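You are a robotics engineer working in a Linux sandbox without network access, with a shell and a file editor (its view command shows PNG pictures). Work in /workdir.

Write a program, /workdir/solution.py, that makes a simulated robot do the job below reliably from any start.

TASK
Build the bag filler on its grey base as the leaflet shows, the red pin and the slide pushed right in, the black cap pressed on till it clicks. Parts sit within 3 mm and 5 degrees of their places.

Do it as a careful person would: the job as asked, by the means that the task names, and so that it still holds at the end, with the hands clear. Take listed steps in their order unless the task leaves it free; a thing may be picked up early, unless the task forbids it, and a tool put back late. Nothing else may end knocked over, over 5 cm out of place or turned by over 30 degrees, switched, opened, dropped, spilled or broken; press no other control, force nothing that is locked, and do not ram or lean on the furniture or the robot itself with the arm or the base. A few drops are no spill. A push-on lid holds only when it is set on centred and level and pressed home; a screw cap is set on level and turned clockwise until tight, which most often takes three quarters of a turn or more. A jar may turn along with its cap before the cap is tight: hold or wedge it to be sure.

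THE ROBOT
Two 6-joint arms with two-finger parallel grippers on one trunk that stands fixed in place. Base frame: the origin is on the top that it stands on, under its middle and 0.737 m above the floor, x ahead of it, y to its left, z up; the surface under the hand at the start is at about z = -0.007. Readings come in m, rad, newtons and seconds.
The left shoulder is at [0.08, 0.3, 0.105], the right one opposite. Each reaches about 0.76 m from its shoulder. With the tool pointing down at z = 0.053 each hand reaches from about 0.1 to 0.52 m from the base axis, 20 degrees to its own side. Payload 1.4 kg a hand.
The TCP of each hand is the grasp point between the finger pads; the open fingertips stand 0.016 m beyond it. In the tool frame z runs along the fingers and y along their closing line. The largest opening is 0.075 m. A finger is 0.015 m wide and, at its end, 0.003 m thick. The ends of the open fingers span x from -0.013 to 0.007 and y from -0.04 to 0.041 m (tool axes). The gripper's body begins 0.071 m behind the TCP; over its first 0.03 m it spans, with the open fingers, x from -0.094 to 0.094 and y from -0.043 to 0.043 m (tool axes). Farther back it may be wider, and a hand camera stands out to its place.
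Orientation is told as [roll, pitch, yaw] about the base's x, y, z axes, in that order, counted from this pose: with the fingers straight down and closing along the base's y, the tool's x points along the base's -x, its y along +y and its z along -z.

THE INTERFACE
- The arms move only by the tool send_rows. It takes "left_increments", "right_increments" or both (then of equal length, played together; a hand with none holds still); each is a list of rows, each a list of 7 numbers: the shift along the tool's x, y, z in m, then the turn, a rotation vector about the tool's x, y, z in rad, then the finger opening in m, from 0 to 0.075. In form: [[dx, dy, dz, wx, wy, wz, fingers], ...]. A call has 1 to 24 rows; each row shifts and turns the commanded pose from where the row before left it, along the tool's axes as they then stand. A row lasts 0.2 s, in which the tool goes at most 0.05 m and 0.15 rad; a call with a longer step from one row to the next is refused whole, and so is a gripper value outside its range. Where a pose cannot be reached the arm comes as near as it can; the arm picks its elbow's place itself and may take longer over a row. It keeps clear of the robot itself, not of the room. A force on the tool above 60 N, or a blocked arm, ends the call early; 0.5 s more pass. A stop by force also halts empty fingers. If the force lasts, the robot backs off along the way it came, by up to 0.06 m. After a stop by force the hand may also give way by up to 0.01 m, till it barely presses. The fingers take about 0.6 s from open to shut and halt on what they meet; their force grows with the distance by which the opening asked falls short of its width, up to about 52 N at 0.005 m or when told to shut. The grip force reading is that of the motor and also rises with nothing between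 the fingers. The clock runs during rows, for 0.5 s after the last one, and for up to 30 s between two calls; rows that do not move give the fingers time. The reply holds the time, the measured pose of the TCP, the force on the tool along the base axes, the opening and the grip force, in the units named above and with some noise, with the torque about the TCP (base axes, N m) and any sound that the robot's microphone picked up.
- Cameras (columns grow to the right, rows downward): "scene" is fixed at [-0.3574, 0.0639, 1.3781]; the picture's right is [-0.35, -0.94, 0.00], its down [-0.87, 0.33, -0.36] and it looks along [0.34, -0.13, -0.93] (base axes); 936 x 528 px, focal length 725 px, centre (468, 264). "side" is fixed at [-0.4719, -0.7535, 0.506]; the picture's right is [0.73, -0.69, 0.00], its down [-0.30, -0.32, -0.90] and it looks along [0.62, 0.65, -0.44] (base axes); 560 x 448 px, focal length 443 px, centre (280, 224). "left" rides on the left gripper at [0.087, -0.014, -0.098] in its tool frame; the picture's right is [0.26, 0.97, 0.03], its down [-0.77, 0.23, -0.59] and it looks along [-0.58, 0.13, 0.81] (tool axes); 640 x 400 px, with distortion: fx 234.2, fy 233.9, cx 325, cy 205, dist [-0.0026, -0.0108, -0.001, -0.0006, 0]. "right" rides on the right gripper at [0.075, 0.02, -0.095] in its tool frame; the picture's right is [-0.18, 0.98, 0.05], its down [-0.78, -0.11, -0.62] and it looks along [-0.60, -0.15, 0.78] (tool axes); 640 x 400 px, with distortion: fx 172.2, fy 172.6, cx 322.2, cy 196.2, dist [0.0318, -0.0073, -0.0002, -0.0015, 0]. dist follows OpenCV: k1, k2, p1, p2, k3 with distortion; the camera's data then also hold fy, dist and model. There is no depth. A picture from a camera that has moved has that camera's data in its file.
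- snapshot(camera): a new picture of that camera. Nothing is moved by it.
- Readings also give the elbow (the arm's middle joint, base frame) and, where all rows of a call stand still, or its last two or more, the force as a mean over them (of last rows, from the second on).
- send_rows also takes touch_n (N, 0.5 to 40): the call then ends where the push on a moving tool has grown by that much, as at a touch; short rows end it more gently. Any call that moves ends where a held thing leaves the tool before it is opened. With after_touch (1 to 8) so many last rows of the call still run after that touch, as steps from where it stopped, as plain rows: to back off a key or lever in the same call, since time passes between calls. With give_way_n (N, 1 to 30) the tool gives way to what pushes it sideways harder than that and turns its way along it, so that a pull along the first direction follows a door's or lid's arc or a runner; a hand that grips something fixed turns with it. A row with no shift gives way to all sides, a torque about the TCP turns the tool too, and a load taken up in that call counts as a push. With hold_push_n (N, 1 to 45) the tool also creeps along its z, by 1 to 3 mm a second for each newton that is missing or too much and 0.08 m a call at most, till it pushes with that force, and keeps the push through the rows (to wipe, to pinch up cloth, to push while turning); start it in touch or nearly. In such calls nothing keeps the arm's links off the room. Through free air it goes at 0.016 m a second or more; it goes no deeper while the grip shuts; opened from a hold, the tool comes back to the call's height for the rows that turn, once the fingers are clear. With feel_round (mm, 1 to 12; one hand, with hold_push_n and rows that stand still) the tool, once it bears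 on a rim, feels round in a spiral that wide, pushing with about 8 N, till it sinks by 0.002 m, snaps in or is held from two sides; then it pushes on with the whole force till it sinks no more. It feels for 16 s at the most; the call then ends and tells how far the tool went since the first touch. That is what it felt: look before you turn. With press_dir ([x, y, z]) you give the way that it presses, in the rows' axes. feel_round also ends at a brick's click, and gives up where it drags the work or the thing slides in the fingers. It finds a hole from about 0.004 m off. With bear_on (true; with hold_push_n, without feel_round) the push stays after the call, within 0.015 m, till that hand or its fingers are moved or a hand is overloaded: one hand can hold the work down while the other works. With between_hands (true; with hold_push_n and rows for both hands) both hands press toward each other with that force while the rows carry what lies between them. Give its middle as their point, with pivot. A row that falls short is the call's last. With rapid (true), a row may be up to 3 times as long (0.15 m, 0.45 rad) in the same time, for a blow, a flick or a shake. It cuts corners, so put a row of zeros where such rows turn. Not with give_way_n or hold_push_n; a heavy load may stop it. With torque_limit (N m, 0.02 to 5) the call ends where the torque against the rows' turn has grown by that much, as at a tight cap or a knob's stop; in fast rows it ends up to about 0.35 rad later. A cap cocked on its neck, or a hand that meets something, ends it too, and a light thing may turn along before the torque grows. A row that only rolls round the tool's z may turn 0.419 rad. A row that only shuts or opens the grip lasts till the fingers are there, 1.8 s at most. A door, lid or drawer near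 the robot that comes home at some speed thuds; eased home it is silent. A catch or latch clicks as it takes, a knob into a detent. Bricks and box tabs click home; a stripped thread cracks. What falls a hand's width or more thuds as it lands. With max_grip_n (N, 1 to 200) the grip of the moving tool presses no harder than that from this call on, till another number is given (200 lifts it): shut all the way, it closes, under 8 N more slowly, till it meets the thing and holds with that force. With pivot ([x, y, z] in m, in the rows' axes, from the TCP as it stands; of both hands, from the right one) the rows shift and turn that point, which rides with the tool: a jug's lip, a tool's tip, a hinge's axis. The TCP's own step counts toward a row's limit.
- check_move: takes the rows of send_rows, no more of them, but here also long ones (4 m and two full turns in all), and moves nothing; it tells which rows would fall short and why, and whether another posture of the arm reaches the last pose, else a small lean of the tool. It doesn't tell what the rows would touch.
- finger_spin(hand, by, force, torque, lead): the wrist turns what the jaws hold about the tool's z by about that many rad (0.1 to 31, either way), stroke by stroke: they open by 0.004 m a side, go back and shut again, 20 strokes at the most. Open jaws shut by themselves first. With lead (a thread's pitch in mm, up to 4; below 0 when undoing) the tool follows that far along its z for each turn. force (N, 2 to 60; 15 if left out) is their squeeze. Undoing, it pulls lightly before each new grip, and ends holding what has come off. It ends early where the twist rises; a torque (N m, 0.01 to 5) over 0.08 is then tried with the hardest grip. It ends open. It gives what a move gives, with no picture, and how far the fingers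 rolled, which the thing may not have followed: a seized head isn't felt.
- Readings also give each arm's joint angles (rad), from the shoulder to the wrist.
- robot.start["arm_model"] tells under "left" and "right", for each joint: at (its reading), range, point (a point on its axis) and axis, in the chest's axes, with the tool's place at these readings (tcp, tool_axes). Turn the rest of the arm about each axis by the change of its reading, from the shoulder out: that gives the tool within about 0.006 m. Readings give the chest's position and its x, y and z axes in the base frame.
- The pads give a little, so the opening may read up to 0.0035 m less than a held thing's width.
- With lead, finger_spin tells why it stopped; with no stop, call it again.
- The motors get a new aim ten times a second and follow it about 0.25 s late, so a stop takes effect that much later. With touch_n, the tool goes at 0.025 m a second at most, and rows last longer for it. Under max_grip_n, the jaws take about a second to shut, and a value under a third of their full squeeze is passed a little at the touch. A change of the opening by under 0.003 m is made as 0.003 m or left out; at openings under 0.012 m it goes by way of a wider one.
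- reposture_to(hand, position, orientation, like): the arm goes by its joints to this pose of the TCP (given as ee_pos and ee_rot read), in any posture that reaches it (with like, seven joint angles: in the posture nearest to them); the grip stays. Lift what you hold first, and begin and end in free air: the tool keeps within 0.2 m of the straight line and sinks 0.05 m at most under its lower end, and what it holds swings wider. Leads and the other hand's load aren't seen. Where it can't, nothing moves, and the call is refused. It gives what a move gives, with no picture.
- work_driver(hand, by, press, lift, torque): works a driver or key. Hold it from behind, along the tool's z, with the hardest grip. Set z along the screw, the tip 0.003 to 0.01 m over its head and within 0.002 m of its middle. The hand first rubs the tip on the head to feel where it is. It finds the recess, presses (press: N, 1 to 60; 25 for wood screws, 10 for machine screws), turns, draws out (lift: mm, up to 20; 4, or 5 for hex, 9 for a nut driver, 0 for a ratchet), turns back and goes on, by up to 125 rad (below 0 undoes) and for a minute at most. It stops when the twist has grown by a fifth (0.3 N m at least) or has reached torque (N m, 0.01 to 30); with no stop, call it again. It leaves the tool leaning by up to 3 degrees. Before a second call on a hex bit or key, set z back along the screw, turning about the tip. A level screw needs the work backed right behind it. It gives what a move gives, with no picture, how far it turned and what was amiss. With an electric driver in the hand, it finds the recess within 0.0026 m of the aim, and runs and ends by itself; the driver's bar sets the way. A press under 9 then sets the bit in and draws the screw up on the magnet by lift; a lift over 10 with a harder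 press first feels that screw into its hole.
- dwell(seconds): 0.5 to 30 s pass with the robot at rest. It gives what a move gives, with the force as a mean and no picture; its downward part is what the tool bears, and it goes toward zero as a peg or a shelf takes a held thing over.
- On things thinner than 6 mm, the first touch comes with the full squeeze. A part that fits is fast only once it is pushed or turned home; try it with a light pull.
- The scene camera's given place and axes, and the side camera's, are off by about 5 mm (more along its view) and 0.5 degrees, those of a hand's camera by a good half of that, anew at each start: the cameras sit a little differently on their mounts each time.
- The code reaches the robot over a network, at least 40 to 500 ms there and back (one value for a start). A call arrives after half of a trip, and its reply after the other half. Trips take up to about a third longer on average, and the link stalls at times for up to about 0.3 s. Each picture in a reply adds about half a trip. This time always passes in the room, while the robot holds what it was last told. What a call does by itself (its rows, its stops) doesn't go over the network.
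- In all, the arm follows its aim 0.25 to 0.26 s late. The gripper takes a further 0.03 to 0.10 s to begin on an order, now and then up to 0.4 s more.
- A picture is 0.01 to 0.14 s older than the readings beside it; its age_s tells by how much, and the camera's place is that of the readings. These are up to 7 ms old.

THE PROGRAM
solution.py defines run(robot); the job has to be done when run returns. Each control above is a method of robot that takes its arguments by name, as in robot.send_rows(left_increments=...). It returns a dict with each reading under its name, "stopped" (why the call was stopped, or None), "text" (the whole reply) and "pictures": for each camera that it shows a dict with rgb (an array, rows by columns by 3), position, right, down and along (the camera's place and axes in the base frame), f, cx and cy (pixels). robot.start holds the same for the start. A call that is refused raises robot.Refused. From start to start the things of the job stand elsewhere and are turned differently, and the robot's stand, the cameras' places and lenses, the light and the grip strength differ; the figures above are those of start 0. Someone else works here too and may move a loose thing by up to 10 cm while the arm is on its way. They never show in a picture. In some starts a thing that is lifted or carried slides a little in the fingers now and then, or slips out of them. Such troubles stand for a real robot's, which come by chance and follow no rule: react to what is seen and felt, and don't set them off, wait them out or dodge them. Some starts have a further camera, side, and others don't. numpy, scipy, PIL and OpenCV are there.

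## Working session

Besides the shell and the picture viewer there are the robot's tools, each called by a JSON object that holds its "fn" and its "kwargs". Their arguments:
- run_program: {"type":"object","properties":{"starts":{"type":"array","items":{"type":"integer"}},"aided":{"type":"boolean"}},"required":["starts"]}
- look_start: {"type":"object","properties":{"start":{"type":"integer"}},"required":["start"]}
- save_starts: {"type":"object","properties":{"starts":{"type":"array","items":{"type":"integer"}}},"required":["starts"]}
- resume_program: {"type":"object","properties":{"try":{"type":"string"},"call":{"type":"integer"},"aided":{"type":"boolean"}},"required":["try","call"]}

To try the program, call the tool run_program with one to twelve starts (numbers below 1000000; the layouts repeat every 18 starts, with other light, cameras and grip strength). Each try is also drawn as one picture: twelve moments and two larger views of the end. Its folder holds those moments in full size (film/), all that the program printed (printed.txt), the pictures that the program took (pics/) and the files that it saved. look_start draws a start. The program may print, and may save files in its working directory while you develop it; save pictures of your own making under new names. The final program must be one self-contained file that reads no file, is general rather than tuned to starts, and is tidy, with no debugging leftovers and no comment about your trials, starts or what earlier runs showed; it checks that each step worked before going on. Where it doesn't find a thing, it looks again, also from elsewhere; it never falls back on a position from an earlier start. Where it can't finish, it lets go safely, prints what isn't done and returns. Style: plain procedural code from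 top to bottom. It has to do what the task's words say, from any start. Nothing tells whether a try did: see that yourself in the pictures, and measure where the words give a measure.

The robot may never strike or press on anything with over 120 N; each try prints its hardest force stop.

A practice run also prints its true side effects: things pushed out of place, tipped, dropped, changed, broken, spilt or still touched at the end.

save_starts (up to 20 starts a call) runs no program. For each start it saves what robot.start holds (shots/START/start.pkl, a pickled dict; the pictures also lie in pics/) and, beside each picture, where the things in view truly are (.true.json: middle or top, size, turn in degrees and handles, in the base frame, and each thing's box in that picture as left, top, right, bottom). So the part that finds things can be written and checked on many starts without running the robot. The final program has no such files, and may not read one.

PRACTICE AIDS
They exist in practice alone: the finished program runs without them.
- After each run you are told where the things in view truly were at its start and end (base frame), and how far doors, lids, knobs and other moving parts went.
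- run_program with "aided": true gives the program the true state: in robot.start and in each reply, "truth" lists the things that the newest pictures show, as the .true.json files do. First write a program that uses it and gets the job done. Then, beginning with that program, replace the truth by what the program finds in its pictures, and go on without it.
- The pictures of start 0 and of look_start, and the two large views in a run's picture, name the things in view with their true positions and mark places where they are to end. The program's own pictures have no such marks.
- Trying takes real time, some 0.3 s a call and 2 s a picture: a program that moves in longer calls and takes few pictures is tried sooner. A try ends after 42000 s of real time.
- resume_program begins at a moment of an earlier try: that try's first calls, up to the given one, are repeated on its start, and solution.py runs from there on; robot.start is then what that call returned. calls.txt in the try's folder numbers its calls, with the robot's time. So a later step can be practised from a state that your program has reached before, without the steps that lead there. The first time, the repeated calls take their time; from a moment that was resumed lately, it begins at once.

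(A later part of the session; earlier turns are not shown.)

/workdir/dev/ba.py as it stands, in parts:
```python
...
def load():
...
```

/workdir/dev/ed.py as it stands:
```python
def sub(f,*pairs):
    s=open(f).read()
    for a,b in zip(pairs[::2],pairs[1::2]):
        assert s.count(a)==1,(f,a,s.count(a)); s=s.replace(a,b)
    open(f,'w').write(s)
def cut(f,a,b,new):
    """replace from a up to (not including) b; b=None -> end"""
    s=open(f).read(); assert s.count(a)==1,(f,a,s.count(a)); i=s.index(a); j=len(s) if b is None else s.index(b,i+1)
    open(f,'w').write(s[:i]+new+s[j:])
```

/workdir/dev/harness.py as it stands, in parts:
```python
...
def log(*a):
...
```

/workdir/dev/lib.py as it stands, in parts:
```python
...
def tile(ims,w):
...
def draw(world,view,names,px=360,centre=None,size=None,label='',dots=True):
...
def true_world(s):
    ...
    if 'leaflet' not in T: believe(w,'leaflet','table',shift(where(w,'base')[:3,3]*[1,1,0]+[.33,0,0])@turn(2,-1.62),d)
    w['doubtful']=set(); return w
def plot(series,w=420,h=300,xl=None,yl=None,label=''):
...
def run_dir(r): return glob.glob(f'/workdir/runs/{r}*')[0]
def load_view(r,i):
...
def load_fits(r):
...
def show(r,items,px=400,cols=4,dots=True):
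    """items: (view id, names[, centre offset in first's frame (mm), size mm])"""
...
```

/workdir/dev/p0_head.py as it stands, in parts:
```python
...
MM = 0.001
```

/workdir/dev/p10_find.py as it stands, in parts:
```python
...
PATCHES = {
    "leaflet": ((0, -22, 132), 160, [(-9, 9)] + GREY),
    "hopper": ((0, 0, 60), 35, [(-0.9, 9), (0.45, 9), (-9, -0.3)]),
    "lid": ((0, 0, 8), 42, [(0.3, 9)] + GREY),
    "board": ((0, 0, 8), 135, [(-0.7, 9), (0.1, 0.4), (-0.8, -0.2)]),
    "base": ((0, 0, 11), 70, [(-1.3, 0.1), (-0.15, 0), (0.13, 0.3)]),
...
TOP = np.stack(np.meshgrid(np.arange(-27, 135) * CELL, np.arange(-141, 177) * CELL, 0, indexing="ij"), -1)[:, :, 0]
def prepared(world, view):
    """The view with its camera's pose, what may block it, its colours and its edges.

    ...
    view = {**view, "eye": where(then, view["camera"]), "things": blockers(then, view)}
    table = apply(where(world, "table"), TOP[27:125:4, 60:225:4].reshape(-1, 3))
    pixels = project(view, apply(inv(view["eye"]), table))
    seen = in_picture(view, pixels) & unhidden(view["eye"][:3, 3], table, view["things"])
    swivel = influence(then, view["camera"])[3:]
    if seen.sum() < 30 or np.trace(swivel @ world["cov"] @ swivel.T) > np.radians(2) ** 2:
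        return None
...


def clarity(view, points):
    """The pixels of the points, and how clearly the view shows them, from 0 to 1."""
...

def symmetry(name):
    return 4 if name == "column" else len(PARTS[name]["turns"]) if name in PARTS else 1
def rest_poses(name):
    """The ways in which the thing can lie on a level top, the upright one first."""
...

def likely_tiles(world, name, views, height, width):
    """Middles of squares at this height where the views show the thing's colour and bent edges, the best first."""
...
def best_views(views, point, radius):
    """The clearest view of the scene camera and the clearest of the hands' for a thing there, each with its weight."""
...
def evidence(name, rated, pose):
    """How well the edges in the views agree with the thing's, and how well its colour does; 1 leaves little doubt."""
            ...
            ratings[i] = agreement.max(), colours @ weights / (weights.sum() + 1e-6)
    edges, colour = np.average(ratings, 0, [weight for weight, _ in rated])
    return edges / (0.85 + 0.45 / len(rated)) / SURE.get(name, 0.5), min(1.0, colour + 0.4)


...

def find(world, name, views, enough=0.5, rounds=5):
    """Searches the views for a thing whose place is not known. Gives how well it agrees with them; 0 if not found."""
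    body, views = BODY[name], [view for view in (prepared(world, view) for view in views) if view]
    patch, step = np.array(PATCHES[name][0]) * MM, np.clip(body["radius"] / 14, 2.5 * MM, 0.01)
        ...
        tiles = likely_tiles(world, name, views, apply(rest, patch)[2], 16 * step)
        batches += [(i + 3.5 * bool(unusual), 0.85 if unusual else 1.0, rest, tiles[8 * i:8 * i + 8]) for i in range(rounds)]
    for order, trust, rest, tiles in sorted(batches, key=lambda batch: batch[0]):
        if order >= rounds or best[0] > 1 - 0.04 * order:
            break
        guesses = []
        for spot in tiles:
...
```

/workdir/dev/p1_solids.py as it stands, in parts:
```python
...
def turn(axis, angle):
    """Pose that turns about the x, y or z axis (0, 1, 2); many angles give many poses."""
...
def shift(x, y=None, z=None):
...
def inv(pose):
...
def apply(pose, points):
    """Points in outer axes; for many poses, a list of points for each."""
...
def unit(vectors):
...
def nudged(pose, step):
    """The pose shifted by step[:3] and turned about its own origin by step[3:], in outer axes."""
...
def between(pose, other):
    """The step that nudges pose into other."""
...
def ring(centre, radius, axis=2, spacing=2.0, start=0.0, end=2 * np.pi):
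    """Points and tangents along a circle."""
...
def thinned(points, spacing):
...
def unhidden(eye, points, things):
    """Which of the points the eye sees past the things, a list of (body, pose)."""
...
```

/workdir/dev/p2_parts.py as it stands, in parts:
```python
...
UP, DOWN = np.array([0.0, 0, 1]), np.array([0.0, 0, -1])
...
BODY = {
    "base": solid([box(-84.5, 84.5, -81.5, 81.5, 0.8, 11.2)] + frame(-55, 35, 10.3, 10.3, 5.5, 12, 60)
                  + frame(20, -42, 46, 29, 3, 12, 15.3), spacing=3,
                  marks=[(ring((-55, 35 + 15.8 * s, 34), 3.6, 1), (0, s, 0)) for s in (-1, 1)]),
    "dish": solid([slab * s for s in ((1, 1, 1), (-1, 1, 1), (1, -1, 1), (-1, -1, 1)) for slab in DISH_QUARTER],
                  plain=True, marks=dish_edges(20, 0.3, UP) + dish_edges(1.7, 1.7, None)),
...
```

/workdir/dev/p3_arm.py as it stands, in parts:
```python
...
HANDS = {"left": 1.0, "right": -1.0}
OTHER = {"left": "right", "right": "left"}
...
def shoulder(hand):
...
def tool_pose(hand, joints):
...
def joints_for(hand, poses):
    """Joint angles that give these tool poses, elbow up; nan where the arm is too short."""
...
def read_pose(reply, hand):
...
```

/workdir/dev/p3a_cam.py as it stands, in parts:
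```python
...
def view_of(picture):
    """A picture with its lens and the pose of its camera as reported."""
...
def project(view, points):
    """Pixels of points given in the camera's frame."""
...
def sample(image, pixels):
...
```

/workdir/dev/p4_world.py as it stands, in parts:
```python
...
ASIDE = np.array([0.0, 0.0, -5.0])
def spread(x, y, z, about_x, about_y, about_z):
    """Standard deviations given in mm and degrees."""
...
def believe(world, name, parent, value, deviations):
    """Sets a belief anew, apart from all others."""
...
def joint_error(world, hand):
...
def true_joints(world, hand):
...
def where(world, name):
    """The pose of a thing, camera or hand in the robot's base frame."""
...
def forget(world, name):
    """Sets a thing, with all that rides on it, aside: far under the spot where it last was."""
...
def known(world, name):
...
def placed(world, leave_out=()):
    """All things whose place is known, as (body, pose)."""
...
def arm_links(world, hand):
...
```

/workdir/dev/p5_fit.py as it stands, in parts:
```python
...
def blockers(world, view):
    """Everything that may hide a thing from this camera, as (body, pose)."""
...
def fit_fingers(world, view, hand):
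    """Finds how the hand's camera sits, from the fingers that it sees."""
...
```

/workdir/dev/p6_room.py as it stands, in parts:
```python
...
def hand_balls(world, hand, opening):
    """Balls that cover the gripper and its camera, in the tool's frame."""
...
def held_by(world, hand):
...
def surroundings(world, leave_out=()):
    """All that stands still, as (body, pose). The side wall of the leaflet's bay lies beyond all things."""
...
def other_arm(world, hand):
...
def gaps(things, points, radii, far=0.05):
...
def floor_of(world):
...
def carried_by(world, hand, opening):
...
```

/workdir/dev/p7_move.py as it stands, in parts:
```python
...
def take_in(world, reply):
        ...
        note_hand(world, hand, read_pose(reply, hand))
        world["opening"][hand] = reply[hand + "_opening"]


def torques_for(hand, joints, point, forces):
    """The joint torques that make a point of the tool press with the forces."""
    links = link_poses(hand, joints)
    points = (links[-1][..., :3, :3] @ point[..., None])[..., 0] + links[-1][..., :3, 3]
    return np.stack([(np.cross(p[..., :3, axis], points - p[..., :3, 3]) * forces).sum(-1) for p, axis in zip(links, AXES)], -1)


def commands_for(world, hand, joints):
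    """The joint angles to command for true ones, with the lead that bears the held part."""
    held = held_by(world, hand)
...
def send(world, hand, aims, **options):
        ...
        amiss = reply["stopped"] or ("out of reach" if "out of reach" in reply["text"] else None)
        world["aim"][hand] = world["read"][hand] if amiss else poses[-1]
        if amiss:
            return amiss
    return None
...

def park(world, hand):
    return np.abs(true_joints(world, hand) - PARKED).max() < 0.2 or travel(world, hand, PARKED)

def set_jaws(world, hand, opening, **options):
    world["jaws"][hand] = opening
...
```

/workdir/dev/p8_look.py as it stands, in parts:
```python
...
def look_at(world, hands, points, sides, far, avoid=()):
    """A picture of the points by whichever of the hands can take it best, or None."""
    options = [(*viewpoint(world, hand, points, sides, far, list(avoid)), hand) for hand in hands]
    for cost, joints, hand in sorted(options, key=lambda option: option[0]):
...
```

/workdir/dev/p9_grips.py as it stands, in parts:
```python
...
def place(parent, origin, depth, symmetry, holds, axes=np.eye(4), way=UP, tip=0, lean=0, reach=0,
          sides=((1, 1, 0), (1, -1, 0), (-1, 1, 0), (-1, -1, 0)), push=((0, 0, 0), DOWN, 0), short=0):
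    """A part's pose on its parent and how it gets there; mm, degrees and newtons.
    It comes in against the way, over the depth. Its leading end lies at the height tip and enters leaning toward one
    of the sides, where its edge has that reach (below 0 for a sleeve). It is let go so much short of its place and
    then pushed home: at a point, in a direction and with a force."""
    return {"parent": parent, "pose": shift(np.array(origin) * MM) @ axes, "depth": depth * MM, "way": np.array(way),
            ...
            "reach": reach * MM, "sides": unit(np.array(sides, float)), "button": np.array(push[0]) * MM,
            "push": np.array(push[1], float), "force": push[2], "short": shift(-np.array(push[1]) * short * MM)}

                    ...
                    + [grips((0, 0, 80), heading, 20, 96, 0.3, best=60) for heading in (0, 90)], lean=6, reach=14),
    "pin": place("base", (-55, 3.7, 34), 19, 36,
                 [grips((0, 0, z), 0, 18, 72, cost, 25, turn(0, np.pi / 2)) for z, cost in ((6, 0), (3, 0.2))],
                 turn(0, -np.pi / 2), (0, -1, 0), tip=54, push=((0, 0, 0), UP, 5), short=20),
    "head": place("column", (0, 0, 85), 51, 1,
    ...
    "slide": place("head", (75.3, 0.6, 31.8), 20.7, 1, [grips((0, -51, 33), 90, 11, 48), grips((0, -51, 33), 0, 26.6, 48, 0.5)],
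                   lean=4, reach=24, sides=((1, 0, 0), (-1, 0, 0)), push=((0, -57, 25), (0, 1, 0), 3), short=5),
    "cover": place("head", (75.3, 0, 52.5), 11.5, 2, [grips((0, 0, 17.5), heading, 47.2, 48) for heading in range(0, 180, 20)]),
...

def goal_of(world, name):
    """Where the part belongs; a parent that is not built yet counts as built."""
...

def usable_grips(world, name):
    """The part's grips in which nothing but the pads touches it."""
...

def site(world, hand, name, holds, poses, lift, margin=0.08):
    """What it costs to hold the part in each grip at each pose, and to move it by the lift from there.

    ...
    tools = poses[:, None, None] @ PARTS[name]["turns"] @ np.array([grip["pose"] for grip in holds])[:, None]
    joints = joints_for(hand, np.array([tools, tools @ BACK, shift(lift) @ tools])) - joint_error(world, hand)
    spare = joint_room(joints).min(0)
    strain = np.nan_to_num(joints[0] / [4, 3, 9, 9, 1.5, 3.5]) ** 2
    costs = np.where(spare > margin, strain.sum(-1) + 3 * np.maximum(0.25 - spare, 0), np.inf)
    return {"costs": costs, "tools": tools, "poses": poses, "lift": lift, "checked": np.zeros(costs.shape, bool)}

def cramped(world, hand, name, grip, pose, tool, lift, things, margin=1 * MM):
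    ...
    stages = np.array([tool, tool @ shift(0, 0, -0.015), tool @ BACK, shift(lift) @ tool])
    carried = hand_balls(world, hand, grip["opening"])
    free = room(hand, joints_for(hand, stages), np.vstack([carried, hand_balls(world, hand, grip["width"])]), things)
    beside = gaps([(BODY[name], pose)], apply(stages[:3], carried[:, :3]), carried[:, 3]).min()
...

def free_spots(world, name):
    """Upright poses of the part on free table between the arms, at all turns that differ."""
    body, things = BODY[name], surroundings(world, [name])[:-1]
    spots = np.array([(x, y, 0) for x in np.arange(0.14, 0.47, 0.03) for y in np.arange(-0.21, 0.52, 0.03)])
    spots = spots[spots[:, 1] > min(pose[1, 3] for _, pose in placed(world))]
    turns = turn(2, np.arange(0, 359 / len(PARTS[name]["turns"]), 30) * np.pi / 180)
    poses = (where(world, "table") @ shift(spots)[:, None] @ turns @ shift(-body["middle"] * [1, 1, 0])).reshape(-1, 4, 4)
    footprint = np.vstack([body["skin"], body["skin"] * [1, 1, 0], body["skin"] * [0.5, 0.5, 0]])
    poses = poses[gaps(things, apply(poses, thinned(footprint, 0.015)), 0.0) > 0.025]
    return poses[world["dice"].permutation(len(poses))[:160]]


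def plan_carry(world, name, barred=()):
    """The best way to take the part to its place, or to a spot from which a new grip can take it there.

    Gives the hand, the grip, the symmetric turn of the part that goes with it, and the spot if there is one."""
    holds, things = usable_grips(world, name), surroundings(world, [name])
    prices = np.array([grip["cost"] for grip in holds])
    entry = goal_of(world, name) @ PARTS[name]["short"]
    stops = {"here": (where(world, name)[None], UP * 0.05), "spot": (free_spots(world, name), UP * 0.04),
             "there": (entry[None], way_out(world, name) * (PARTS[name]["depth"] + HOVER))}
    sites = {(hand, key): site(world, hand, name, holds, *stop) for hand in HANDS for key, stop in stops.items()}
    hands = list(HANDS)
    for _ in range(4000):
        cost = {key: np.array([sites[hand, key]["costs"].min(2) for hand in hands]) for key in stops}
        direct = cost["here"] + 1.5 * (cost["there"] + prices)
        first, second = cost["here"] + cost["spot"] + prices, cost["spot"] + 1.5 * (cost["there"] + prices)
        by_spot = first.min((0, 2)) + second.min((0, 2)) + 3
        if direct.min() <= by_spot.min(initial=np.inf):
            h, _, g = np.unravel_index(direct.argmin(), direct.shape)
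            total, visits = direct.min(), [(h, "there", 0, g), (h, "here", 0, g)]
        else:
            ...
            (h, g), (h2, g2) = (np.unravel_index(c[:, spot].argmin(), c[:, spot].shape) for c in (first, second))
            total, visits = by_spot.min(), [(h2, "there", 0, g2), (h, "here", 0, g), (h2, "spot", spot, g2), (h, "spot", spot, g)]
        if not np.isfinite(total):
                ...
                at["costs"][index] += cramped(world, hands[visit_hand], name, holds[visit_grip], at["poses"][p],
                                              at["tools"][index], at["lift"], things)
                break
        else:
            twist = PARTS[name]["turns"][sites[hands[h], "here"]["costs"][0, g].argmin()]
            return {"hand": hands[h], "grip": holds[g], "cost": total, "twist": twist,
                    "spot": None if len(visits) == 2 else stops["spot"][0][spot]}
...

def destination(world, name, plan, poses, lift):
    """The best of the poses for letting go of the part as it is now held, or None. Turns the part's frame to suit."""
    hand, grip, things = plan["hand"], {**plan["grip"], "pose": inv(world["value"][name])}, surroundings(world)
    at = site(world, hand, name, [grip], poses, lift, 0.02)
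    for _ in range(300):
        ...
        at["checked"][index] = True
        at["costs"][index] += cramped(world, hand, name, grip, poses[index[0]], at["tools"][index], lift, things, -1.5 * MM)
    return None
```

View /workdir/v/a.png

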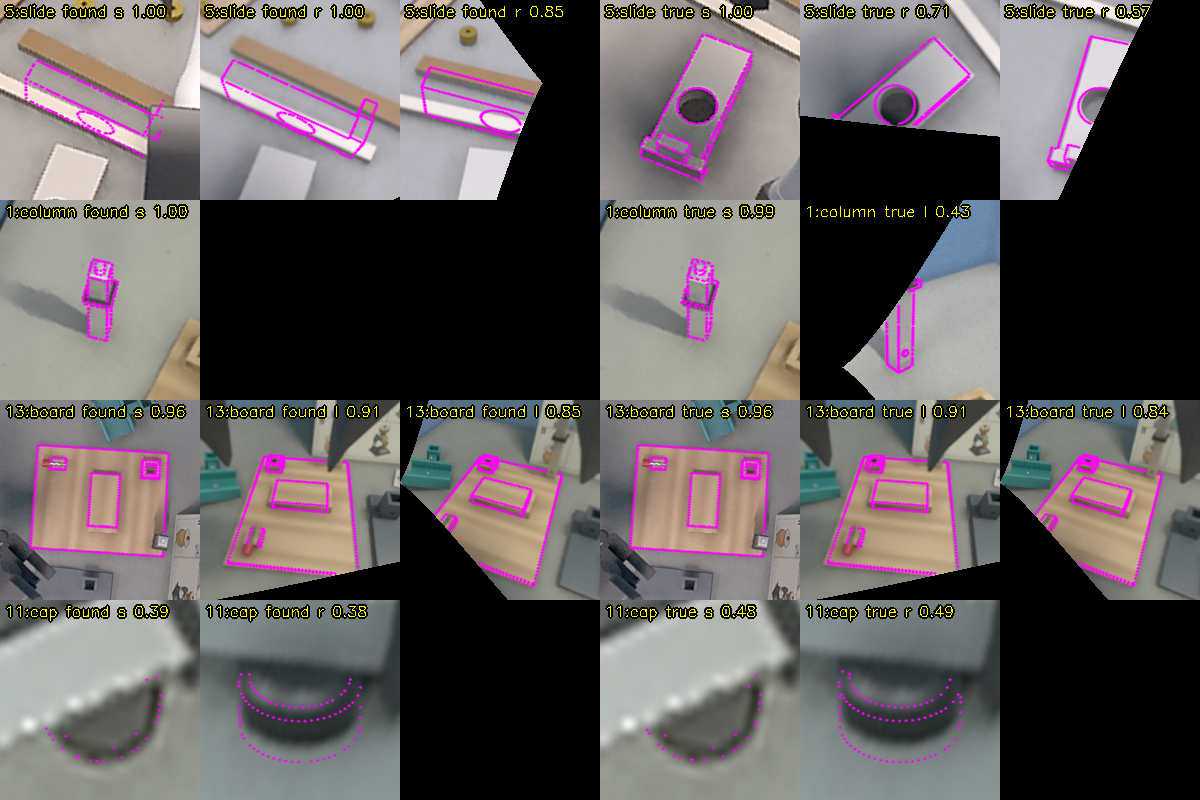

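```bash
cd /workdir/dev; export OMP_NUM_THREADS=1 OPENBLAS_NUM_THREADS=1; python3 - <<'E'
from ed import *
sub('p10_find.py','''    edges, colour = np.average(ratings, 0, [weight for weight, _ in rated])
''','''    edges, colour = np.average(ratings, 0, [weight for weight, _ in rated])
    colour = (colour + ratings[:, 1].max()) / 2
''','''        if order >= rounds or best[0] > 1 - 0.04 * order:
            break
''','''        if order >= rounds or best[0] > (1 - 0.04 * order if trust == 1 else 0.6):
            continue
''','0.85 if unusual else 1.0','0.75 if unusual else 1.0','enough=0.5, rounds=5','enough=0.4, rounds=5')
E
cat > t.py <<'E'
from lib import *
def hole_darkness(world,view):
    pose, camera = where(world, "column"), where(world, view["camera"]); darkness = []
    near = np.stack(np.meshgrid([-1.5, 0, 1.5], 0, np.arange(-3, 3.1, 1.5)), -1).reshape(-1, 1, 3)
    for face in pose @ about_z(4):
        inner, outer = (np.log(sample(view["tone"], project(view, apply(inv(camera) @ face, (ring((0, 10, 22), radius, 1)[0] + near) * MM))).mean(2)) for radius in (1.7, 6))
        mouth=apply(face,(0,.012,.022)); cos=unit(camera[:3,3]-mouth)@face[:3,1]
        darkness.append((cos*unhidden(camera[:3,3],mouth[None],blockers(world,view))[0],(np.quantile(outer,.25,axis=1)-inner.mean(1)).max(),np.abs(np.median(outer,1)-inner.mean(1)).max()))
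    return darkness
ims=[]
for d in sorted(glob.glob('../runs/01[67]_*')):
    r=d.split('/')[-1]+'/'
    for f in load_fits(r+'../'+r[:-1]) if 0 else []: pass
    import lib; lib.run_dir=lambda r:d
    for f in load_fits(r):
        if f['names']==['column'] and os.path.exists(f"{d}/view_{f['id']:04d}.pkl"):
            w=f['after']; v=load_view(r,f['id']); v.setdefault('read',w['read']); p=where(w,'column'); t=f['truth'].get('column')
            for n in BODY:
                if n not in w['value']: believe(w,n,'table',shift(ASIDE),np.zeros(6))
            w['cov']=w['cov']*.01; P=prepared(w,v)
            print(r,f"{f['match']:.2f}",'ev',np.round(evidence('column',[(1,P)],p),2) if P else None,[(i%2,*np.round(x,2).tolist()) for i,x in enumerate(hole_darkness(w,v)) if x[0]>.1])
            ims.append(draw(w,v,['column'],130,apply(p,(0,0,.022)),.05,r[9:-1],0))
cv2.imwrite('../v/a.png',tile(ims,12))
E
python3 t.py
```

```text
Traceback (most recent call last):
  File "/workdir/dev/t.py", line 15, in <module>
    for f in load_fits(r):
             ~~~~~~~~~^^^
  File "/workdir/dev/lib.py", line 60, in load_fits
    out=[]; f=open(f'{run_dir(r)}/fits.pkl','rb')
              ~~~~^^^^^^^^^^^^^^^^^^^^^^^^^^^^^^^
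FileNotFoundError: [Errno 2] No such file or directory: '../runs/016_start0/fits.pkl'
```

```bash
cd /workdir/dev; export OMP_NUM_THREADS=1 OPENBLAS_NUM_THREADS=1; sed -i 's/01\[67\]_/017_/' t.py; python3 t.py
```

```text
017_start1/ 0.63 ev None [(0, 0.66, 0.37, 0.37), (1, 0.52, 0.0, 0.01)]
017_start1/ 0.61 ev None [(0, 0.55, 0.27, 0.28), (1, 0.54, -0.0, 0.01)]
017_start13/ 0.69 ev [0.97 1.  ] [(0, 0.7, 0.36, 0.37), (1, 0.57, 0.0, 0.0)]
017_start13/ 0.68 ev [1.02 1.  ] [(0, 0.57, 0.31, 0.31), (1, 0.6, -0.0, 0.01)]
017_start15/ 0.76 ev None [(0, 0.56, 0.25, 0.25), (1, 0.59, 0.0, 0.01)]
017_start15/ 0.76 ev None [(0, 0.61, 0.22, 0.23), (1, 0.49, 0.0, 0.01)]
017_start17/ 0.75 ev [1.08 1.  ] [(0, 0.76, 0.17, 0.19), (1, 0.53, 0.0, 0.02)]
017_start17/ 0.74 ev [1.09 1.  ] [(0, 0.37, 0.09, 0.1), (1, 0.6, 0.0, 0.01)]
017_start2/ 0.75 ev None [(0, 0.55, 0.38, 0.38), (1, 0.67, -0.0, 0.01)]
017_start2/ 0.71 ev None [(0, 0.37, 0.21, 0.28), (1, 0.6, 0.01, 0.01)]
017_start24/ 0.69 ev [0.83 1.  ] [(0, 0.66, 0.42, 0.43), (1, 0.55, -0.0, 0.01)]
017_start24/ 0.71 ev [0.88 1.  ] [(0, 0.46, 0.4, 0.42), (1, 0.55, 0.0, 0.03)]
017_start4/ 0.69 ev None [(0, 0.69, 0.34, 0.36), (1, 0.45, 0.0, 0.01)]
017_start4/ 0.61 ev None [(0, 0.56, 0.26, 0.27), (1, 0.49, -0.0, 0.0)]
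017_start5/ 0.73 ev None [(0, 0.55, 0.41, 0.43), (1, 0.65, 0.0, 0.02)]
017_start5/ 0.66 ev [0.85 0.93] [(0, 0.46, 0.25, 0.26), (1, 0.53, 0.0, 0.01)]
017_start7/ 0.83 ev [1.22 0.86] [(0, 0.58, 0.3, 0.31), (1, 0.62, 0.0, 0.01)]
017_start7/ 0.74 ev [1.03 0.94] [(0, 0.55, 0.34, 0.34), (1, 0.53, 0.0, 0.01)]
017_start8/ 0.84 ev [1.05 0.84] [(0, 0.71, 0.42, 0.43), (1, 0.59, 0.0, 0.0)]
017_start8/ 0.84 ev [1.1  0.99] [(0, 0.63, 0.43, 0.44), (1, 0.6, -0.0, 0.0)]
017_start9/ 0.72 ev None [(0, 0.73, 0.36, 0.37), (1, 0.54, -0.01, 0.01)]
017_start9/ 0.76 ev None [(0, 0.54, 0.49, 0.49), (1, 0.66, -0.01, 0.0)]
```

```bash
cd /workdir/dev; grep -n "checkpoint" ../runs/015*/log.txt; awk '/checkpoint head/,/checkpoint cap/' ../runs/015*/log.txt | cut -c1-330 | tail -22; awk '/checkpoint column/,/checkpoint pin/' ../runs/015*/log.txt | cut -c1-200
```

```text
9:[16] == checkpoint cal 25s
30:[50] == checkpoint dish 95s
53:[95] == checkpoint column 191s
82:[139] == checkpoint pin 301s
106:[183] == checkpoint head 391s
147:[240] == checkpoint cap 519s
169:[277] == checkpoint spout 608s
205:[338] == checkpoint slide 741s
227:[375] == checkpoint cover 841s
249:[415] == checkpoint hopper 942s
270:[457] == checkpoint lid 1043s
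[222]  see r221 base++++ 69 69 moved [-0.6 -0.2 0.1 -0.0 -0.0 -0.0] err [0.2 -1.0 -1.3] yaw -0.6 tilt 0.7/0
[222]  see l222 base++++ 68 69 moved [-0.2 -0.0 -0.1 -0.0 -0.0 0.0] err [-0.0 -1.0 -1.4] yaw -0.6 tilt 0.7/0
[222]  see r221,l222 cap 70/65 71/58 moved [0.6 0.0 -1.2 -0.3 2.0 -0.0] err [3.9 -0.6 -1.5] yaw -31.4 tilt 2.0/1
[222] let go [0.3 -0.2 2.8 -1.1 -0.9 -0.2] [3.1 0.4]
[226]  see l226 base++++ 74 75 moved [-0.3 0.0 0.1 0.0 0.0 0.1] err [-0.3 -0.9 -1.2] yaw -0.5 tilt 0.7/0
[226]  see l226 cap 67 moved [0.1 -0.0 -0.1 0.4 0.2 -0.1] err [3.7 -0.6 -1.5] yaw -31.4 tilt 2.3/1
[229]  press left 3.7201123750625005 [0.5 0.0 0.8] [0.5 -0.7 7.7 0.0 -0.1 -0.2]
[230]     0 [0.3 -1.1 3.0 -0.2 -0.2 0.2] [1.8, -0.1, 2.6]
[231]     8.0 [-0.5 -0.3 1.3 -0.2 -0.6 -0.0] [1.9, -0.5, 9.4]
[232]     16.0 [-1.9 0.5 -0.6 0.3 0.2 0.1] [1.0, -1.0, 15.3]
[233]     24.0 [-3.6 0.9 -6.3 0.8 1.4 -0.1] [1.0, -0.2, 21.4]
[234]     send_rows {} heard: snap
[234]     32.0 [-4.1 1.7 -9.4 1.0 1.7 0.2] [2.4, -0.9, 28.9]
[235]     40.0 [-4.1 2.7 -10.6 1.2 1.9 0.1] [4.1, -3.0, 38.7]
[236]     send_rows {} stopped in row 6 (left hand): the arm was blocked (hand on something outside); the commanded pose is now the measured one
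[236]     48.0 [10.1 -6.7 0.4 -1.6 -2.1 0.1] [-0.4, 0.2, 4.5]
[238] clicked False
[240]  see l239 base++++ 75 75 moved [-1.8 -0.2 -0.1 0.0 0.0 0.3] err [-2.0 -1.1 -1.3] yaw -0.2 tilt 0.7/0
[240]  see r240 base++++ 65 64 moved [1.9 2.0 0.2 -0.0 0.0 0.3] err [-0.1 0.9 -1.1] yaw 0.1 tilt 0.7/0
[240]  see l239,r240 cap 72/0 72/0 moved [1.6 -1.5 -0.2 0.4 -0.1 -0.0] err [4.6 0.3 -3.3] yaw -30.4 tilt 1.0/1
[240] pressed [1.3 1.7 -0.2 0.0 0.4 0.0] [0.3 2.1]
[240] == checkpoint cap 519s
[95] == checkpoint column 191s
[97]  see l97 pin 67 65 moved [9.4 -0.8 -0.6 0.0 0.0 0.1] err [10.6 2.5 -1.8] yaw 0.4 tilt 90.0/90
[97] pin left cost 2.4236744483111665 spot False grip [2.3 0.0 9.1] [-0.0 0.8 0.6] [-1.0 -0.0 -0.0]
[100]  see l100 pin 61 moved [-0.3 -0.6 0.4 0.0 0.1 -0.0] err [10.4 1.9 -1.5] yaw 0.4 tilt 90.1/90
[102]  see l102 pin 63 moved [-0.8 -0.8 0.6 0.0 0.1 -0.2] err [9.5 1.0 -0.9] yaw 0.2 tilt 90.2/90
[106]  see l106 pin 76 76 68 37 moved [2.2 0.2 -0.6 0.2 1.4 -1.2] err [11.3 -1.5 -1.0] yaw -0.8 tilt 92.3/89
[106] picked 16.400000000000002
[108]  see l108 pin 69 69 64 35 moved [0.7 -0.2 -0.2 0.0 -0.1 -0.7] err [10.6 -4.8 1.1] yaw 0.4 tilt 84.9/96
[111]  see l111 base++ 67 66 moved [-0.3 0.3 0.9 -0.0 0.0 0.0] err [1.3 -2.8 0.3] yaw -0.2 tilt 0.6/0
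[113]  see r113 base++ 65 66 moved [-0.5 0.5 -1.0 0.1 0.1 -0.1] err [0.9 -2.4 -0.7] yaw -0.2 tilt 0.7/0
[113]  see r113,l111 pin 58/45 61/49 49/26 0/26 moved [-1.3 -0.1 -1.4 -0.1 -0.8 -0.1] err [7.2 -4.6 -3.1] yaw -3.0 tilt 90.3/90
[117]  hover [-0.0 -44.6 -0.8 -0.2 0.0 0.1]
[118]  touch [1.6 -34.8 -0.1 0.3 -0.1 -0.0]
[119]  push  [0.6 -19.7 -0.5 -0.0 -0.2 -0.1] [1.1, -0.8, -0.1]
[120]  relax [0.4 -19.0 -0.7 -0.0 -0.2 -0.1]
[125]  see r124 base++ 66 66 moved [-0.1 0.3 -0.1 0.0 0.0 -0.3] err [1.0 -2.1 -1.1] yaw -0.6 tilt 0.7/0
[125]  see l125 base++ 71 71 moved [0.0 -0.0 0.2 0.0 0.0 -0.0] err [1.1 -2.2 -0.9] yaw -0.6 tilt 0.7/0
[125]  see r124,l125 pin 42/37 75/66 moved [-6.3 -0.6 -11.0 -2.6 -15.7 4.5] err [1.9 -2.8 -0.0] yaw 5.6 tilt 75.1/107
[125] let go [2.5 -26.8 -12.7 15.6 -0.1 4.2] [29.9 2.3]
[129]  see r129 base++ 30 57 moved [10.3 13.0 -0.1 0.0 0.0 5.5] err [5.4 -3.1 -0.9] yaw -0.1 tilt 0.7/0
[129]  see r129 pin 57 moved [-0.0 0.1 -0.7 -4.0 -1.0 -1.5] err [6.8 -2.9 -0.4] yaw 4.6 tilt 74.1/107
[133]  press right 1.275764620286078 [0.0 -0.6 0.8] [-32.1 -0.3 -13.7 -0.1 -0.0 -0.1]
[134]     0 [-19.1 4.9 -10.7 -0.3 3.0 2.1] [-5.7, 0.0, -2.3]
[135]     5.0 [8.5 -5.9 1.2 -0.3 -0.7 -1.2] [-3.7, 2.2, -0.6]
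[137] clicked False
[139]  see l138 base++ 64 62 moved [1.3 0.0 0.5 -0.0 0.0 -0.5] err [-1.6 -3.1 -0.4] yaw 3.3 tilt 0.7/0
[139]  see r139 base++ 51 62 moved [3.7 1.9 0.1 -0.0 0.0 -4.2] err [2.2 -1.2 -0.2] yaw -0.9 tilt 0.7/0
[139]  see l138,r139 pin 0/49 0/62 moved [6.8 3.5 -4.6 -2.0 -12.0 -8.6] err [9.4 -2.8 0.8] yaw -8.5 tilt 78.6/93
[139] pressed [-4.5 6.2 -4.5 12.1 0.0 -8.7] [8.5 7.6]
[139] == checkpoint pin 301s
```

```bash
cd /workdir/dev; cat > t.py <<'E'
from lib import *
L=pickle.load(open(run_dir('015')+'/log.pkl','rb')); w=pickle.load(open(glob.glob(run_dir('015')+'/cp_*head.pkl')[0],'rb')); aim=w['aim']['left']
for i,n,kw,r in L:
    if i>183 and 'left_increments' in kw:
        for row in kw['left_increments']: aim=aim@nudged(np.eye(4),np.array(row[:6]))
        if 229<=i<=236:
            rd=read_pose(r,'left') if i<236 else rd
            print(i,r['clock'],between(rd,aim)*U,np.degrees(joints_for('left',aim)-joints_for('left',rd)),r['left_wrist_force'])
            if i==235: print(rd[:3,3],joints_for('left',rd))
E
python3 t.py; grep -h -i "blocked\|hardest" ../runs/*/printed.txt ../runs/*/log.txt | cut -c1-200 | sort | uniq -c | sort -rn | head
```

```text
229 434.4 [ 4.56 -0.65  0.43  0.23  0.22  0.33] [ 0.17  1.3  -1.68  0.68  0.17 -0.09] [-0.4, -0.6, 0.1]
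230 437.7 [ 3.21 -0.38 -1.36  0.31 -0.2   0.41] [-0.04  0.56 -0.3  -0.3   0.54 -0.19] [1.8, -0.1, 2.6]
231 439.7 [-13.78   9.52 -28.61   4.37   7.6    0.64] [ 0.12  3.45  0.22  5.07  0.5  -0.33] [1.9, -0.5, 9.4]
232 441.8 [-32.54  20.18 -50.8    7.9   14.04   0.57] [ 0.2   5.07  2.5   8.52  0.5  -0.19] [1.0, -1.0, 15.3]
233 443.8 [-52.69  32.   -64.59  11.55  19.99   0.81] [ 0.16  6.49  4.23 12.33  0.99 -0.36] [1.0, -0.2, 21.4]
234 445.8 [-74.79  43.96 -76.28  15.36  26.86   0.61] [ 0.16  8.45  5.67 16.79  1.05 -0.21] [2.4, -0.9, 28.9]
235 447.8 [-97.52  55.71 -85.19  19.25  33.82   0.64] [ 0.05 10.36  7.56 20.95  1.25 -0.38] [4.1, -3.0, 38.7]
[0.39 0.12 0.19] [-0.49  0.11 -0.07  1.03 -0.07  0.09]
236 450.3 [-119.95   68.25  -90.73   23.33   40.99    0.59] [ 0.06 12.37  9.53 25.21  1.46 -0.39] [-0.4, 0.2, 4.5]
      1 [74]     send_rows {} stops so far: 1, the hardest at 78 N
      1 [73]     send_rows {} stops so far: 1, the hardest at 78 N
      1 [72]     send_rows {} stops so far: 1, the hardest at 78 N
      1 [71]     send_rows {} stops so far: 1, the hardest at 78 N
      1 [70]     send_rows {} stops so far: 1, the hardest at 78 N
      1 [69]     send_rows {} stops so far: 1, the hardest at 78 N
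      1 [67]     send_rows {} stops so far: 1, the hardest at 78 N
      1 [66]     send_rows {} stops so far: 1, the hardest at 78 N
      1 [64]     send_rows {} stops so far: 1, the hardest at 78 N
      1 [63]     send_rows {} stops so far: 1, the hardest at 78 N | stopped in row 19 (left hand): the force on the tool passed its limit at 78 N (the readings are from after the stop); the commanded pose is
```

```bash
cd /workdir/dev; export OMP_NUM_THREADS=1 OPENBLAS_NUM_THREADS=1
cat > p10b_survey.py <<'E'
# ---------------------------------------------------------------- keeping track of where things are

OVERHEAD = [(0, 0, 1), (-1, 0, 1)]
SWINGS = [(0, 0), (-0.75, -0.65), (-1.5, -1.3)], [(0.7, 0.75), (1.35, 1.5)]


def look_over(world, name):
    """A close picture of the thing where it is believed to be, or None; and whether it shows the thing."""
    view = look_at(world, HANDS, outline_of(world, name), OVERHEAD[name == "column":], 0.17 + BODY[name]["radius"] / 2)
    names = world["built"] if name == "base" else [name]
    if not view or not recognise(world, [view], names, [unsure(world, name, spread(6, 6, 1, 1, 1, 5))]):
        return view, False
    clear = prepared(world, view)
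    return view, not clear or evidence(name, [(1.0, clear)], where(world, name))[0] > 0.45


def next_spot(world, name, views, last, looked):
    """Where to look for a lost thing: by turns where little is seen near its last place, and where it seems to be."""
    views = usable(world, views)
    if len(looked) % 2 and views:
        spots = likely_tiles(world, name, views, PATCHES[name][0][2] * MM, 0.04)
    else:
        spots = apply(where(world, "table"), TOP[::6, ::6].reshape(-1, 3) + 0.015 * UP)
        spots = spots[gaps(surroundings(world, ["board", "base"])[:-1], spots[:, None], 0.0) > 0.01]
        seen = np.minimum(sum(clarity(view, spots)[1] for view in views), 1)
        spots = spots[np.argsort(0.07 * len(looked) * seen + np.linalg.norm(spots - last, axis=1))]
    return next((spot for spot in spots if all(np.linalg.norm((spot - other)[:2]) > 0.07 for other in looked)), last)


def locate(world, name, views=()):
    """Makes sure by a close look of where the thing is, and searches for it if it is not there. Tells whether it is found."""
    views, looked, last = list(views), [], where(world, name)[:3, 3] * [1, 1, 0]
    for _ in range(14):
        if known(world, name):
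            view, there = look_over(world, name)
            if there:
                world["doubtful"].discard(name)
                return True
            forget(world, name)
        else:
            looked.append(next_spot(world, name, views, last, looked))
            view = look_at(world, HANDS, looked[-1] + 0.03 * about_z(6)[:, :3, 0], OVERHEAD, 0.26)
        views += [view] * bool(view) + [see(world, "scene")]
        world["doubtful"].add(name)
        if find(world, name, views) > 0.9:
            world["doubtful"].discard(name)
    return False


def look_round(world, swings):
    """Pictures from high over the table, with the arms swung in turn. The left one minds a wall not yet seen."""
    views = []
    for pair in swings:
        for hand, swing in zip(HANDS, pair):
            joints = LOOKOUT + np.eye(6)[0] * (min(swing, 0) if hand == "left" and not known(world, "leaflet") else swing)
            if room(hand, joints[None], carried_by(world, hand, 0.075), surroundings(world))[0] < 0.025:
                joints = LOOKOUT
            if travel(world, hand, joints):
                views.append(see(world, hand))
        views.append(see(world, "scene"))
    return views


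def survey(world):
    """Finds all things, and the arms' errors with them. Gives the names of the parts that are not found."""
    for hand in HANDS:
        fit_fingers(world, {**view_of(world["robot"].start["pictures"][hand]), "camera": hand + " camera"}, hand)
    views = [see(world, "scene")]
    for hand in HANDS:
        rise(world, hand)
    for swings, enough in zip(SWINGS, (0.9, 0.6)):
        fresh = look_round(world, swings)
        views += fresh
        for name in ("hopper", "spout", "head", "lid"):
            if not known(world, name) and find(world, name, views, 0.8, 2):
                world["doubtful"].discard(name)
        for view in fresh:
            if view["camera"] != "scene camera" and placed(world):
                recognise(world, [view], [name for name in BODY if known(world, name)])
        for name in ("board", "leaflet"):
            if not known(world, name):
                find(world, name, views, enough)
    for name in ("base", "hopper", "spout", "head", "lid", "slide", "cover", "dish", "column", "cap", "pin"):
        if not known(world, name) and find(world, name, views) > 0.85 and name != "column":
            world["doubtful"].discard(name)
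    doubtful = sorted(world["doubtful"], key=lambda name: -BODY[name]["corners"][:, 2].max())
    missing = [name for name in doubtful if not locate(world, name, views)]
    for hand in HANDS if known(world, "base") else ():
        park(world, OTHER[hand])
        for side in ((0, HANDS[hand], 1.5), (-1, 0, 0.8)):
            view = look_at(world, [hand], outline_of(world, "base"), [side], 0.24)
            if view and not see_work(world, view) and not locate(world, "base"):
                return missing + ["base"]
    return missing


def check_table(world):
    """Looks from afar whether the work and the loose parts still lie where they did, and finds those that don't."""
    views = usable(world, [see(world, "scene")])
    for name in ["base"] + [name for name in PARTS if world["parent"][name] == "table" and known(world, name)]:
        pose = where(world, name)
        rated = best_views([{**view, "things": [thing for thing in view["things"] if thing[0] is not BODY[name]]} for view in views],
                           apply(pose, BODY[name]["middle"]), BODY[name]["radius"])
        if rated and rated[0][0] > 0.6 and evidence(name, rated, pose)[0] < 0.25:
            locate(world, name)


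def find_hole(world):
    """Turns the column's frame so that its cross hole runs along y, as close looks show. Tells whether they do."""
    near = np.stack(np.meshgrid([-1.5, 0, 1.5], 0, np.arange(-3, 3.1, 1.5)), -1).reshape(-1, 1, 3)
    darkness = np.full(2, np.nan)
    for rising in (0.6, 0.9, 0.4, 0.7):
        pose = where(world, "column")
        headings = np.pi / 4 + np.arange(4) * np.pi / 2 if np.isnan(darkness).sum() != 1 else np.pi * (np.isnan(darkness[0]) / 2 + np.arange(2))
        sides = (pose @ turn(2, headings))[:, :3, 0] + 0.7 * rising * UP
        view = look_at(world, HANDS, apply(pose, [(0, 0, 0.022), (0, 0, 0.04)]), sides, 0.15)
        if not view or not recognise(world, [view], ["column"]):
            continue
        camera = where(world, view["camera"])
        for i, face in enumerate(where(world, "column") @ about_z(4)):
            mouth = apply(face, [(0, 0.012, 0.022)])
            if unit(camera[:3, 3] - mouth) @ face[:3, 1] > 0.35 and unhidden(camera[:3, 3], mouth, blockers(world, view)):
                inner, outer = (np.log(sample(view["tone"], project(view, apply(inv(camera) @ face, points * MM))).mean(2))
                                for points in (ring((0, 10, 22), radius, 1)[0] + near for radius in (1.7, 6)))
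                darkness[i % 2] = np.fmax(darkness[i % 2], (np.quantile(outer, 0.25, axis=1) - inner.mean(1)).max())
        across = np.diff(np.nan_to_num(darkness, nan=0.05))[0]
        if abs(across) > 0.07:
            world["value"]["column"] = world["value"]["column"] @ turn(2, np.pi / 2 * (across > 0))
            return True
    return False


E
echo "p0_head p1_solids p2_parts p3_arm p3a_cam p4_world p5_fit p6_room p7_move p8_look p9_grips p10_find p10b_survey p11_steps p12_main" > order.txt
python3 - <<'E'
from ed import *
sub('p10_find.py','''    table = apply(where(world, "table"), TOP[27:125:4, 60:225:4].reshape(-1, 3))
''','''    table = apply(where(world, "table"), TOP[27:125:3, 60:300 if known(world, "leaflet") else 225:3].reshape(-1, 3))
''','unhidden(view["eye"][:3, 3], table, view["things"])','unhidden(view["eye"][:3, 3], table, view["things"] + surroundings(world)[-2:-1])',
'if seen.sum() < 30 or','if seen.sum() < 10 or','def clarity(view, points):','''def usable(world, views):
    return [view for view in (prepared(world, view) for view in views) if view]


def clarity(view, points):''','BODY[name], [view for view in (prepared(world, view) for view in views) if view]','BODY[name], usable(world, views)')
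sub('p7_move.py','''        world["opening"][hand] = reply[hand + "_opening"]
''','''        world["opening"][hand] = reply[hand + "_opening"]


def check_holds(world):
    """Raises RuntimeError where fingers have shut on nothing because their part has slipped out."""
    for hand in HANDS:
        name = held_by(world, hand)
        if name and world["opening"][hand] < 0.5 * world["held width"]:
            forget(world, name)
            world["doubtful"].add(name)
            raise RuntimeError(f"the {name} has slipped out of the fingers")
''','''        world["aim"][hand] = world["read"][hand] if amiss else poses[-1]
''','''        world["aim"][hand] = world["read"][hand] if amiss else poses[-1]
        check_holds(world)
''')
cut('p7_move.py','def park(','def set_jaws','''def park(world, hand, names=()):
    """Folds the arm and swings it out of the other one's way to the work and to these things. Tells whether it did."""
    now = true_joints(world, hand)
    options = PARKED + np.outer(np.arange(-6, 7) * 0.3, np.eye(6)[0])
    busy = np.vstack([np.linspace(shoulder(OTHER[hand]), where(world, name)[:3, 3], 6) for name in ("base", *names)])
    nearest = np.linalg.norm((tool_pose(hand, options)[:, None, :3, 3] - busy)[..., :2], axis=2).min(1)
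    free = room(hand, options, carried_by(world, hand, 0.075), surroundings(world) + other_arm(world, hand))
    costs = 15 * np.maximum(0.33 - nearest, 0) + 200 * np.maximum(0.03 - free, 0) + 0.2 * np.abs(options[:, 0] - now[0])
    return any(np.abs(now - goal).max() < 0.1 or travel(world, hand, goal) for goal in options[np.argsort(costs)[:3]])


''')
sub('p8_look.py','list(avoid)), hand) for hand in hands]','list(avoid)), hand) for hand in hands if not held_by(world, hand)]','whichever of the hands can','whichever of these hands is empty and can')
# planner with several ways to let go short
sub('p9_grips.py','push=((0, 0, 0), DOWN, 0), short=0):','push=((0, 0, 0), DOWN, 0), shorts=(0,)):',
'''It is let go so much short of its place and
    then pushed home: at a point, in a direction and with a force.''','''It is let go short of its place, by as little of
    the shorts as there is room for, and then pushed home: at a point, in a direction and with a force.''',
'"short": shift(-np.array(push[1]) * short * MM)}','"shorts": shift(-np.outer(shorts, push[1]) * MM)}',
'(-55, 3.7, 34), 19, 36,','(-55, 3.7, 34), 39, 36,','push=((0, 0, 0), UP, 5), short=20)','push=((0, 0, 0), UP, 2), shorts=(3, 6, 9, 12, 16, 20))',
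'3), short=5)','3), shorts=(5,))',
'''def usable_grips''','''def entries(world, name):
    """The poses in which the part may be let go at its place, the lifts that take it out of there, and their costs."""
    part, goal, way = PARTS[name], goal_of(world, name), way_out(world, name)
    poses = goal @ part["shorts"]
    out = (poses - goal)[:, :3, 3] @ way
    return poses, np.outer(part["depth"] - out + HOVER, way), (out / 0.011) ** 3


def usable_grips''',
'''def site(world, hand, name, holds, poses, lift, margin=0.08):
    """What it costs to hold the part in each grip at each pose, and to move it by the lift from there.''','''def site(world, hand, name, holds, poses, lifts, prices, margin=0.08):
    """What it costs to hold the part in each grip at each pose, and to move it by its lift from there.''',
'''    joints = joints_for(hand, np.array([tools, tools @ BACK, shift(lift) @ tools])) - joint_error(world, hand)''',
'''    lifts, prices = np.broadcast_to(lifts, (len(poses), 3)), np.reshape(prices, (-1, 1, 1))
    joints = joints_for(hand, np.array([tools, tools @ BACK, shift(lifts[:, None, None]) @ tools])) - joint_error(world, hand)''',
'strain.sum(-1) + 3 *','prices + strain.sum(-1) + 3 *','"lift": lift,','"lifts": lifts,',
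'''    carried = hand_balls(world, hand, grip["opening"])
    free''','''    carried, things = hand_balls(world, hand, grip["opening"]), things + arm_links(world, OTHER[hand])[:1]
    free''')
cut('p9_grips.py','def free_spots','    hands = list(HANDS)','''def free_spots(world, name):
    """Poses in which the part can be set down on free table between the arms, at all turns that differ."""
    body, things = BODY[name], surroundings(world, [name])[:-1]
    rest = rest_poses(name)[name in ("head", "pin")]
    spots = np.array([(x, y, 0) for x in np.arange(0.14, 0.47, 0.03) for y in np.arange(-0.21, 0.52, 0.03)])
    spots = spots[spots[:, 1] > world["rightmost"]]
    turns = turn(2, np.radians(np.arange(0, 359 / (len(PARTS[name]["turns"]) if name != "pin" else 1), 30)))
    poses = shift(spots)[:, None] @ turns @ shift(-apply(rest, body["middle"]) * [1, 1, 0]) @ rest
    poses = where(world, "table") @ poses.reshape(-1, 4, 4)
    skin = apply(rest, np.vstack([body["skin"], body["inside"][:200]]))
    footprint = apply(inv(rest), thinned(np.vstack([skin, skin * [1, 1, 0]]), 0.015))
    poses = poses[gaps(things, apply(poses, footprint), 0.0) > 0.025]
    return poses[world["dice"].permutation(len(poses))[:160]]


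def plan_carry(world, name, whim=0.0):
    """The best way to take the part to its place, or to a spot from which a new grip can take it there.

    Gives the hand, the grip, the symmetric turn of the part that goes with it, and the spot if there is one.
    Chance costs of up to the whim bring other grips into play."""
    holds, things = usable_grips(world, name), surroundings(world, [name])
    prices = np.array([grip["cost"] for grip in holds]) + world["dice"].uniform(0, whim, (len(HANDS), 1, len(holds)))
    lift = UP * 0.05 if world["parent"][name] == "table" else entries(world, name)[1][0]
    stops = {"here": (where(world, name)[None], lift, 0), "spot": (free_spots(world, name), UP * 0.04, 0),
             "there": entries(world, name)}
    sites = {(hand, key): site(world, hand, name, holds, *stop) for hand in HANDS for key, stop in stops.items()}
''')
sub('p9_grips.py','''        direct = cost["here"] + 1.5 * (cost["there"] + prices)
        first, second = cost["here"] + cost["spot"] + prices, cost["spot"] + 1.5 * (cost["there"] + prices)
''','''        entry, there = cost["there"].argmin(1), 1.5 * (cost["there"].min(1, keepdims=True) + prices)
        direct, first, second = cost["here"] + there, cost["here"] + cost["spot"] + prices, cost["spot"] + there
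''','[(h, "there", 0, g), (h, "here", 0, g)]','[(h, "there", entry[h, g], g), (h, "here", 0, g)]',
'total, visits = by_spot.min(), [(h2, "there", 0, g2), (h, "here", 0, g), (h2, "spot", spot, g2), (h, "spot", spot, g)]',
'''total = by_spot.min()
            visits = [(h2, "there", entry[h2, g2], g2), (h, "here", 0, g), (h2, "spot", spot, g2), (h, "spot", spot, g)]''',
'at["lift"], things)','at["lifts"][p], things)','"twist": twist,','"twist": twist, "lift": lift,',
'def destination(world, name, plan, poses, lift):','def destination(world, name, plan, poses, lifts, prices=0):','[grip], poses, lift, 0.02)','[grip], poses, lifts, prices, 0.02)',
'at["tools"][index], lift, things, -1.5 * MM)','at["tools"][index],\n                                      at["lifts"][index[0]], things, -1.5 * MM)','for _ in range(4000):','for _ in range(8000):')
s=open('p10_find.py').read(); i=s.index('def symmetry(name)'); j=s.index('def likely_tiles'); blk=s[i:j]; open('p10_find.py','w').write(s[:i]+s[j:])
sub('p9_grips.py','def goal_of(',blk+'def goal_of(')
sub('p10b_survey.py','''    for hand in HANDS if known''','''    world["rightmost"] = min([pose[1, 3] for _, pose in placed(world)], default=0.0)
    for hand in HANDS if known''')
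sub('lib.py',"w['doubtful']=set();","w['doubtful']=set(); w['rightmost']=min(p[1,3] for _,p in placed(w));")
E
touch p12_main.py; cat t_plan.py
```

```text
from lib import *
for s in LAYOUTS:
    w=true_world(s); out=[]; t0=time.time()
    for n in PARTS:
        txt=''
        for k in range(3):
            p=plan_carry(w,n)
            if p is None: txt+='NONE'; break
            z=p['grip']['pose'][:3,2]
            txt+=f"{p['hand'][0]}{np.degrees(np.arccos(abs(z[2]))):.0f}"+(f":{p['cost']:.1f}" if p['direct'] else '>')
            if p['direct']: break
            w['value'][n]=inv(where(w,'table'))@p['end']
        believe(w,n,PARTS[n]['parent'],PARTS[n]['pose'],spread(1,1,1,1,1,1)); w['built'].append(n); out.append(f'{txt:>13}')
    print(f'{s%18:2d}',*out,f'{time.time()-t0:.0f}s',flush=True)
```

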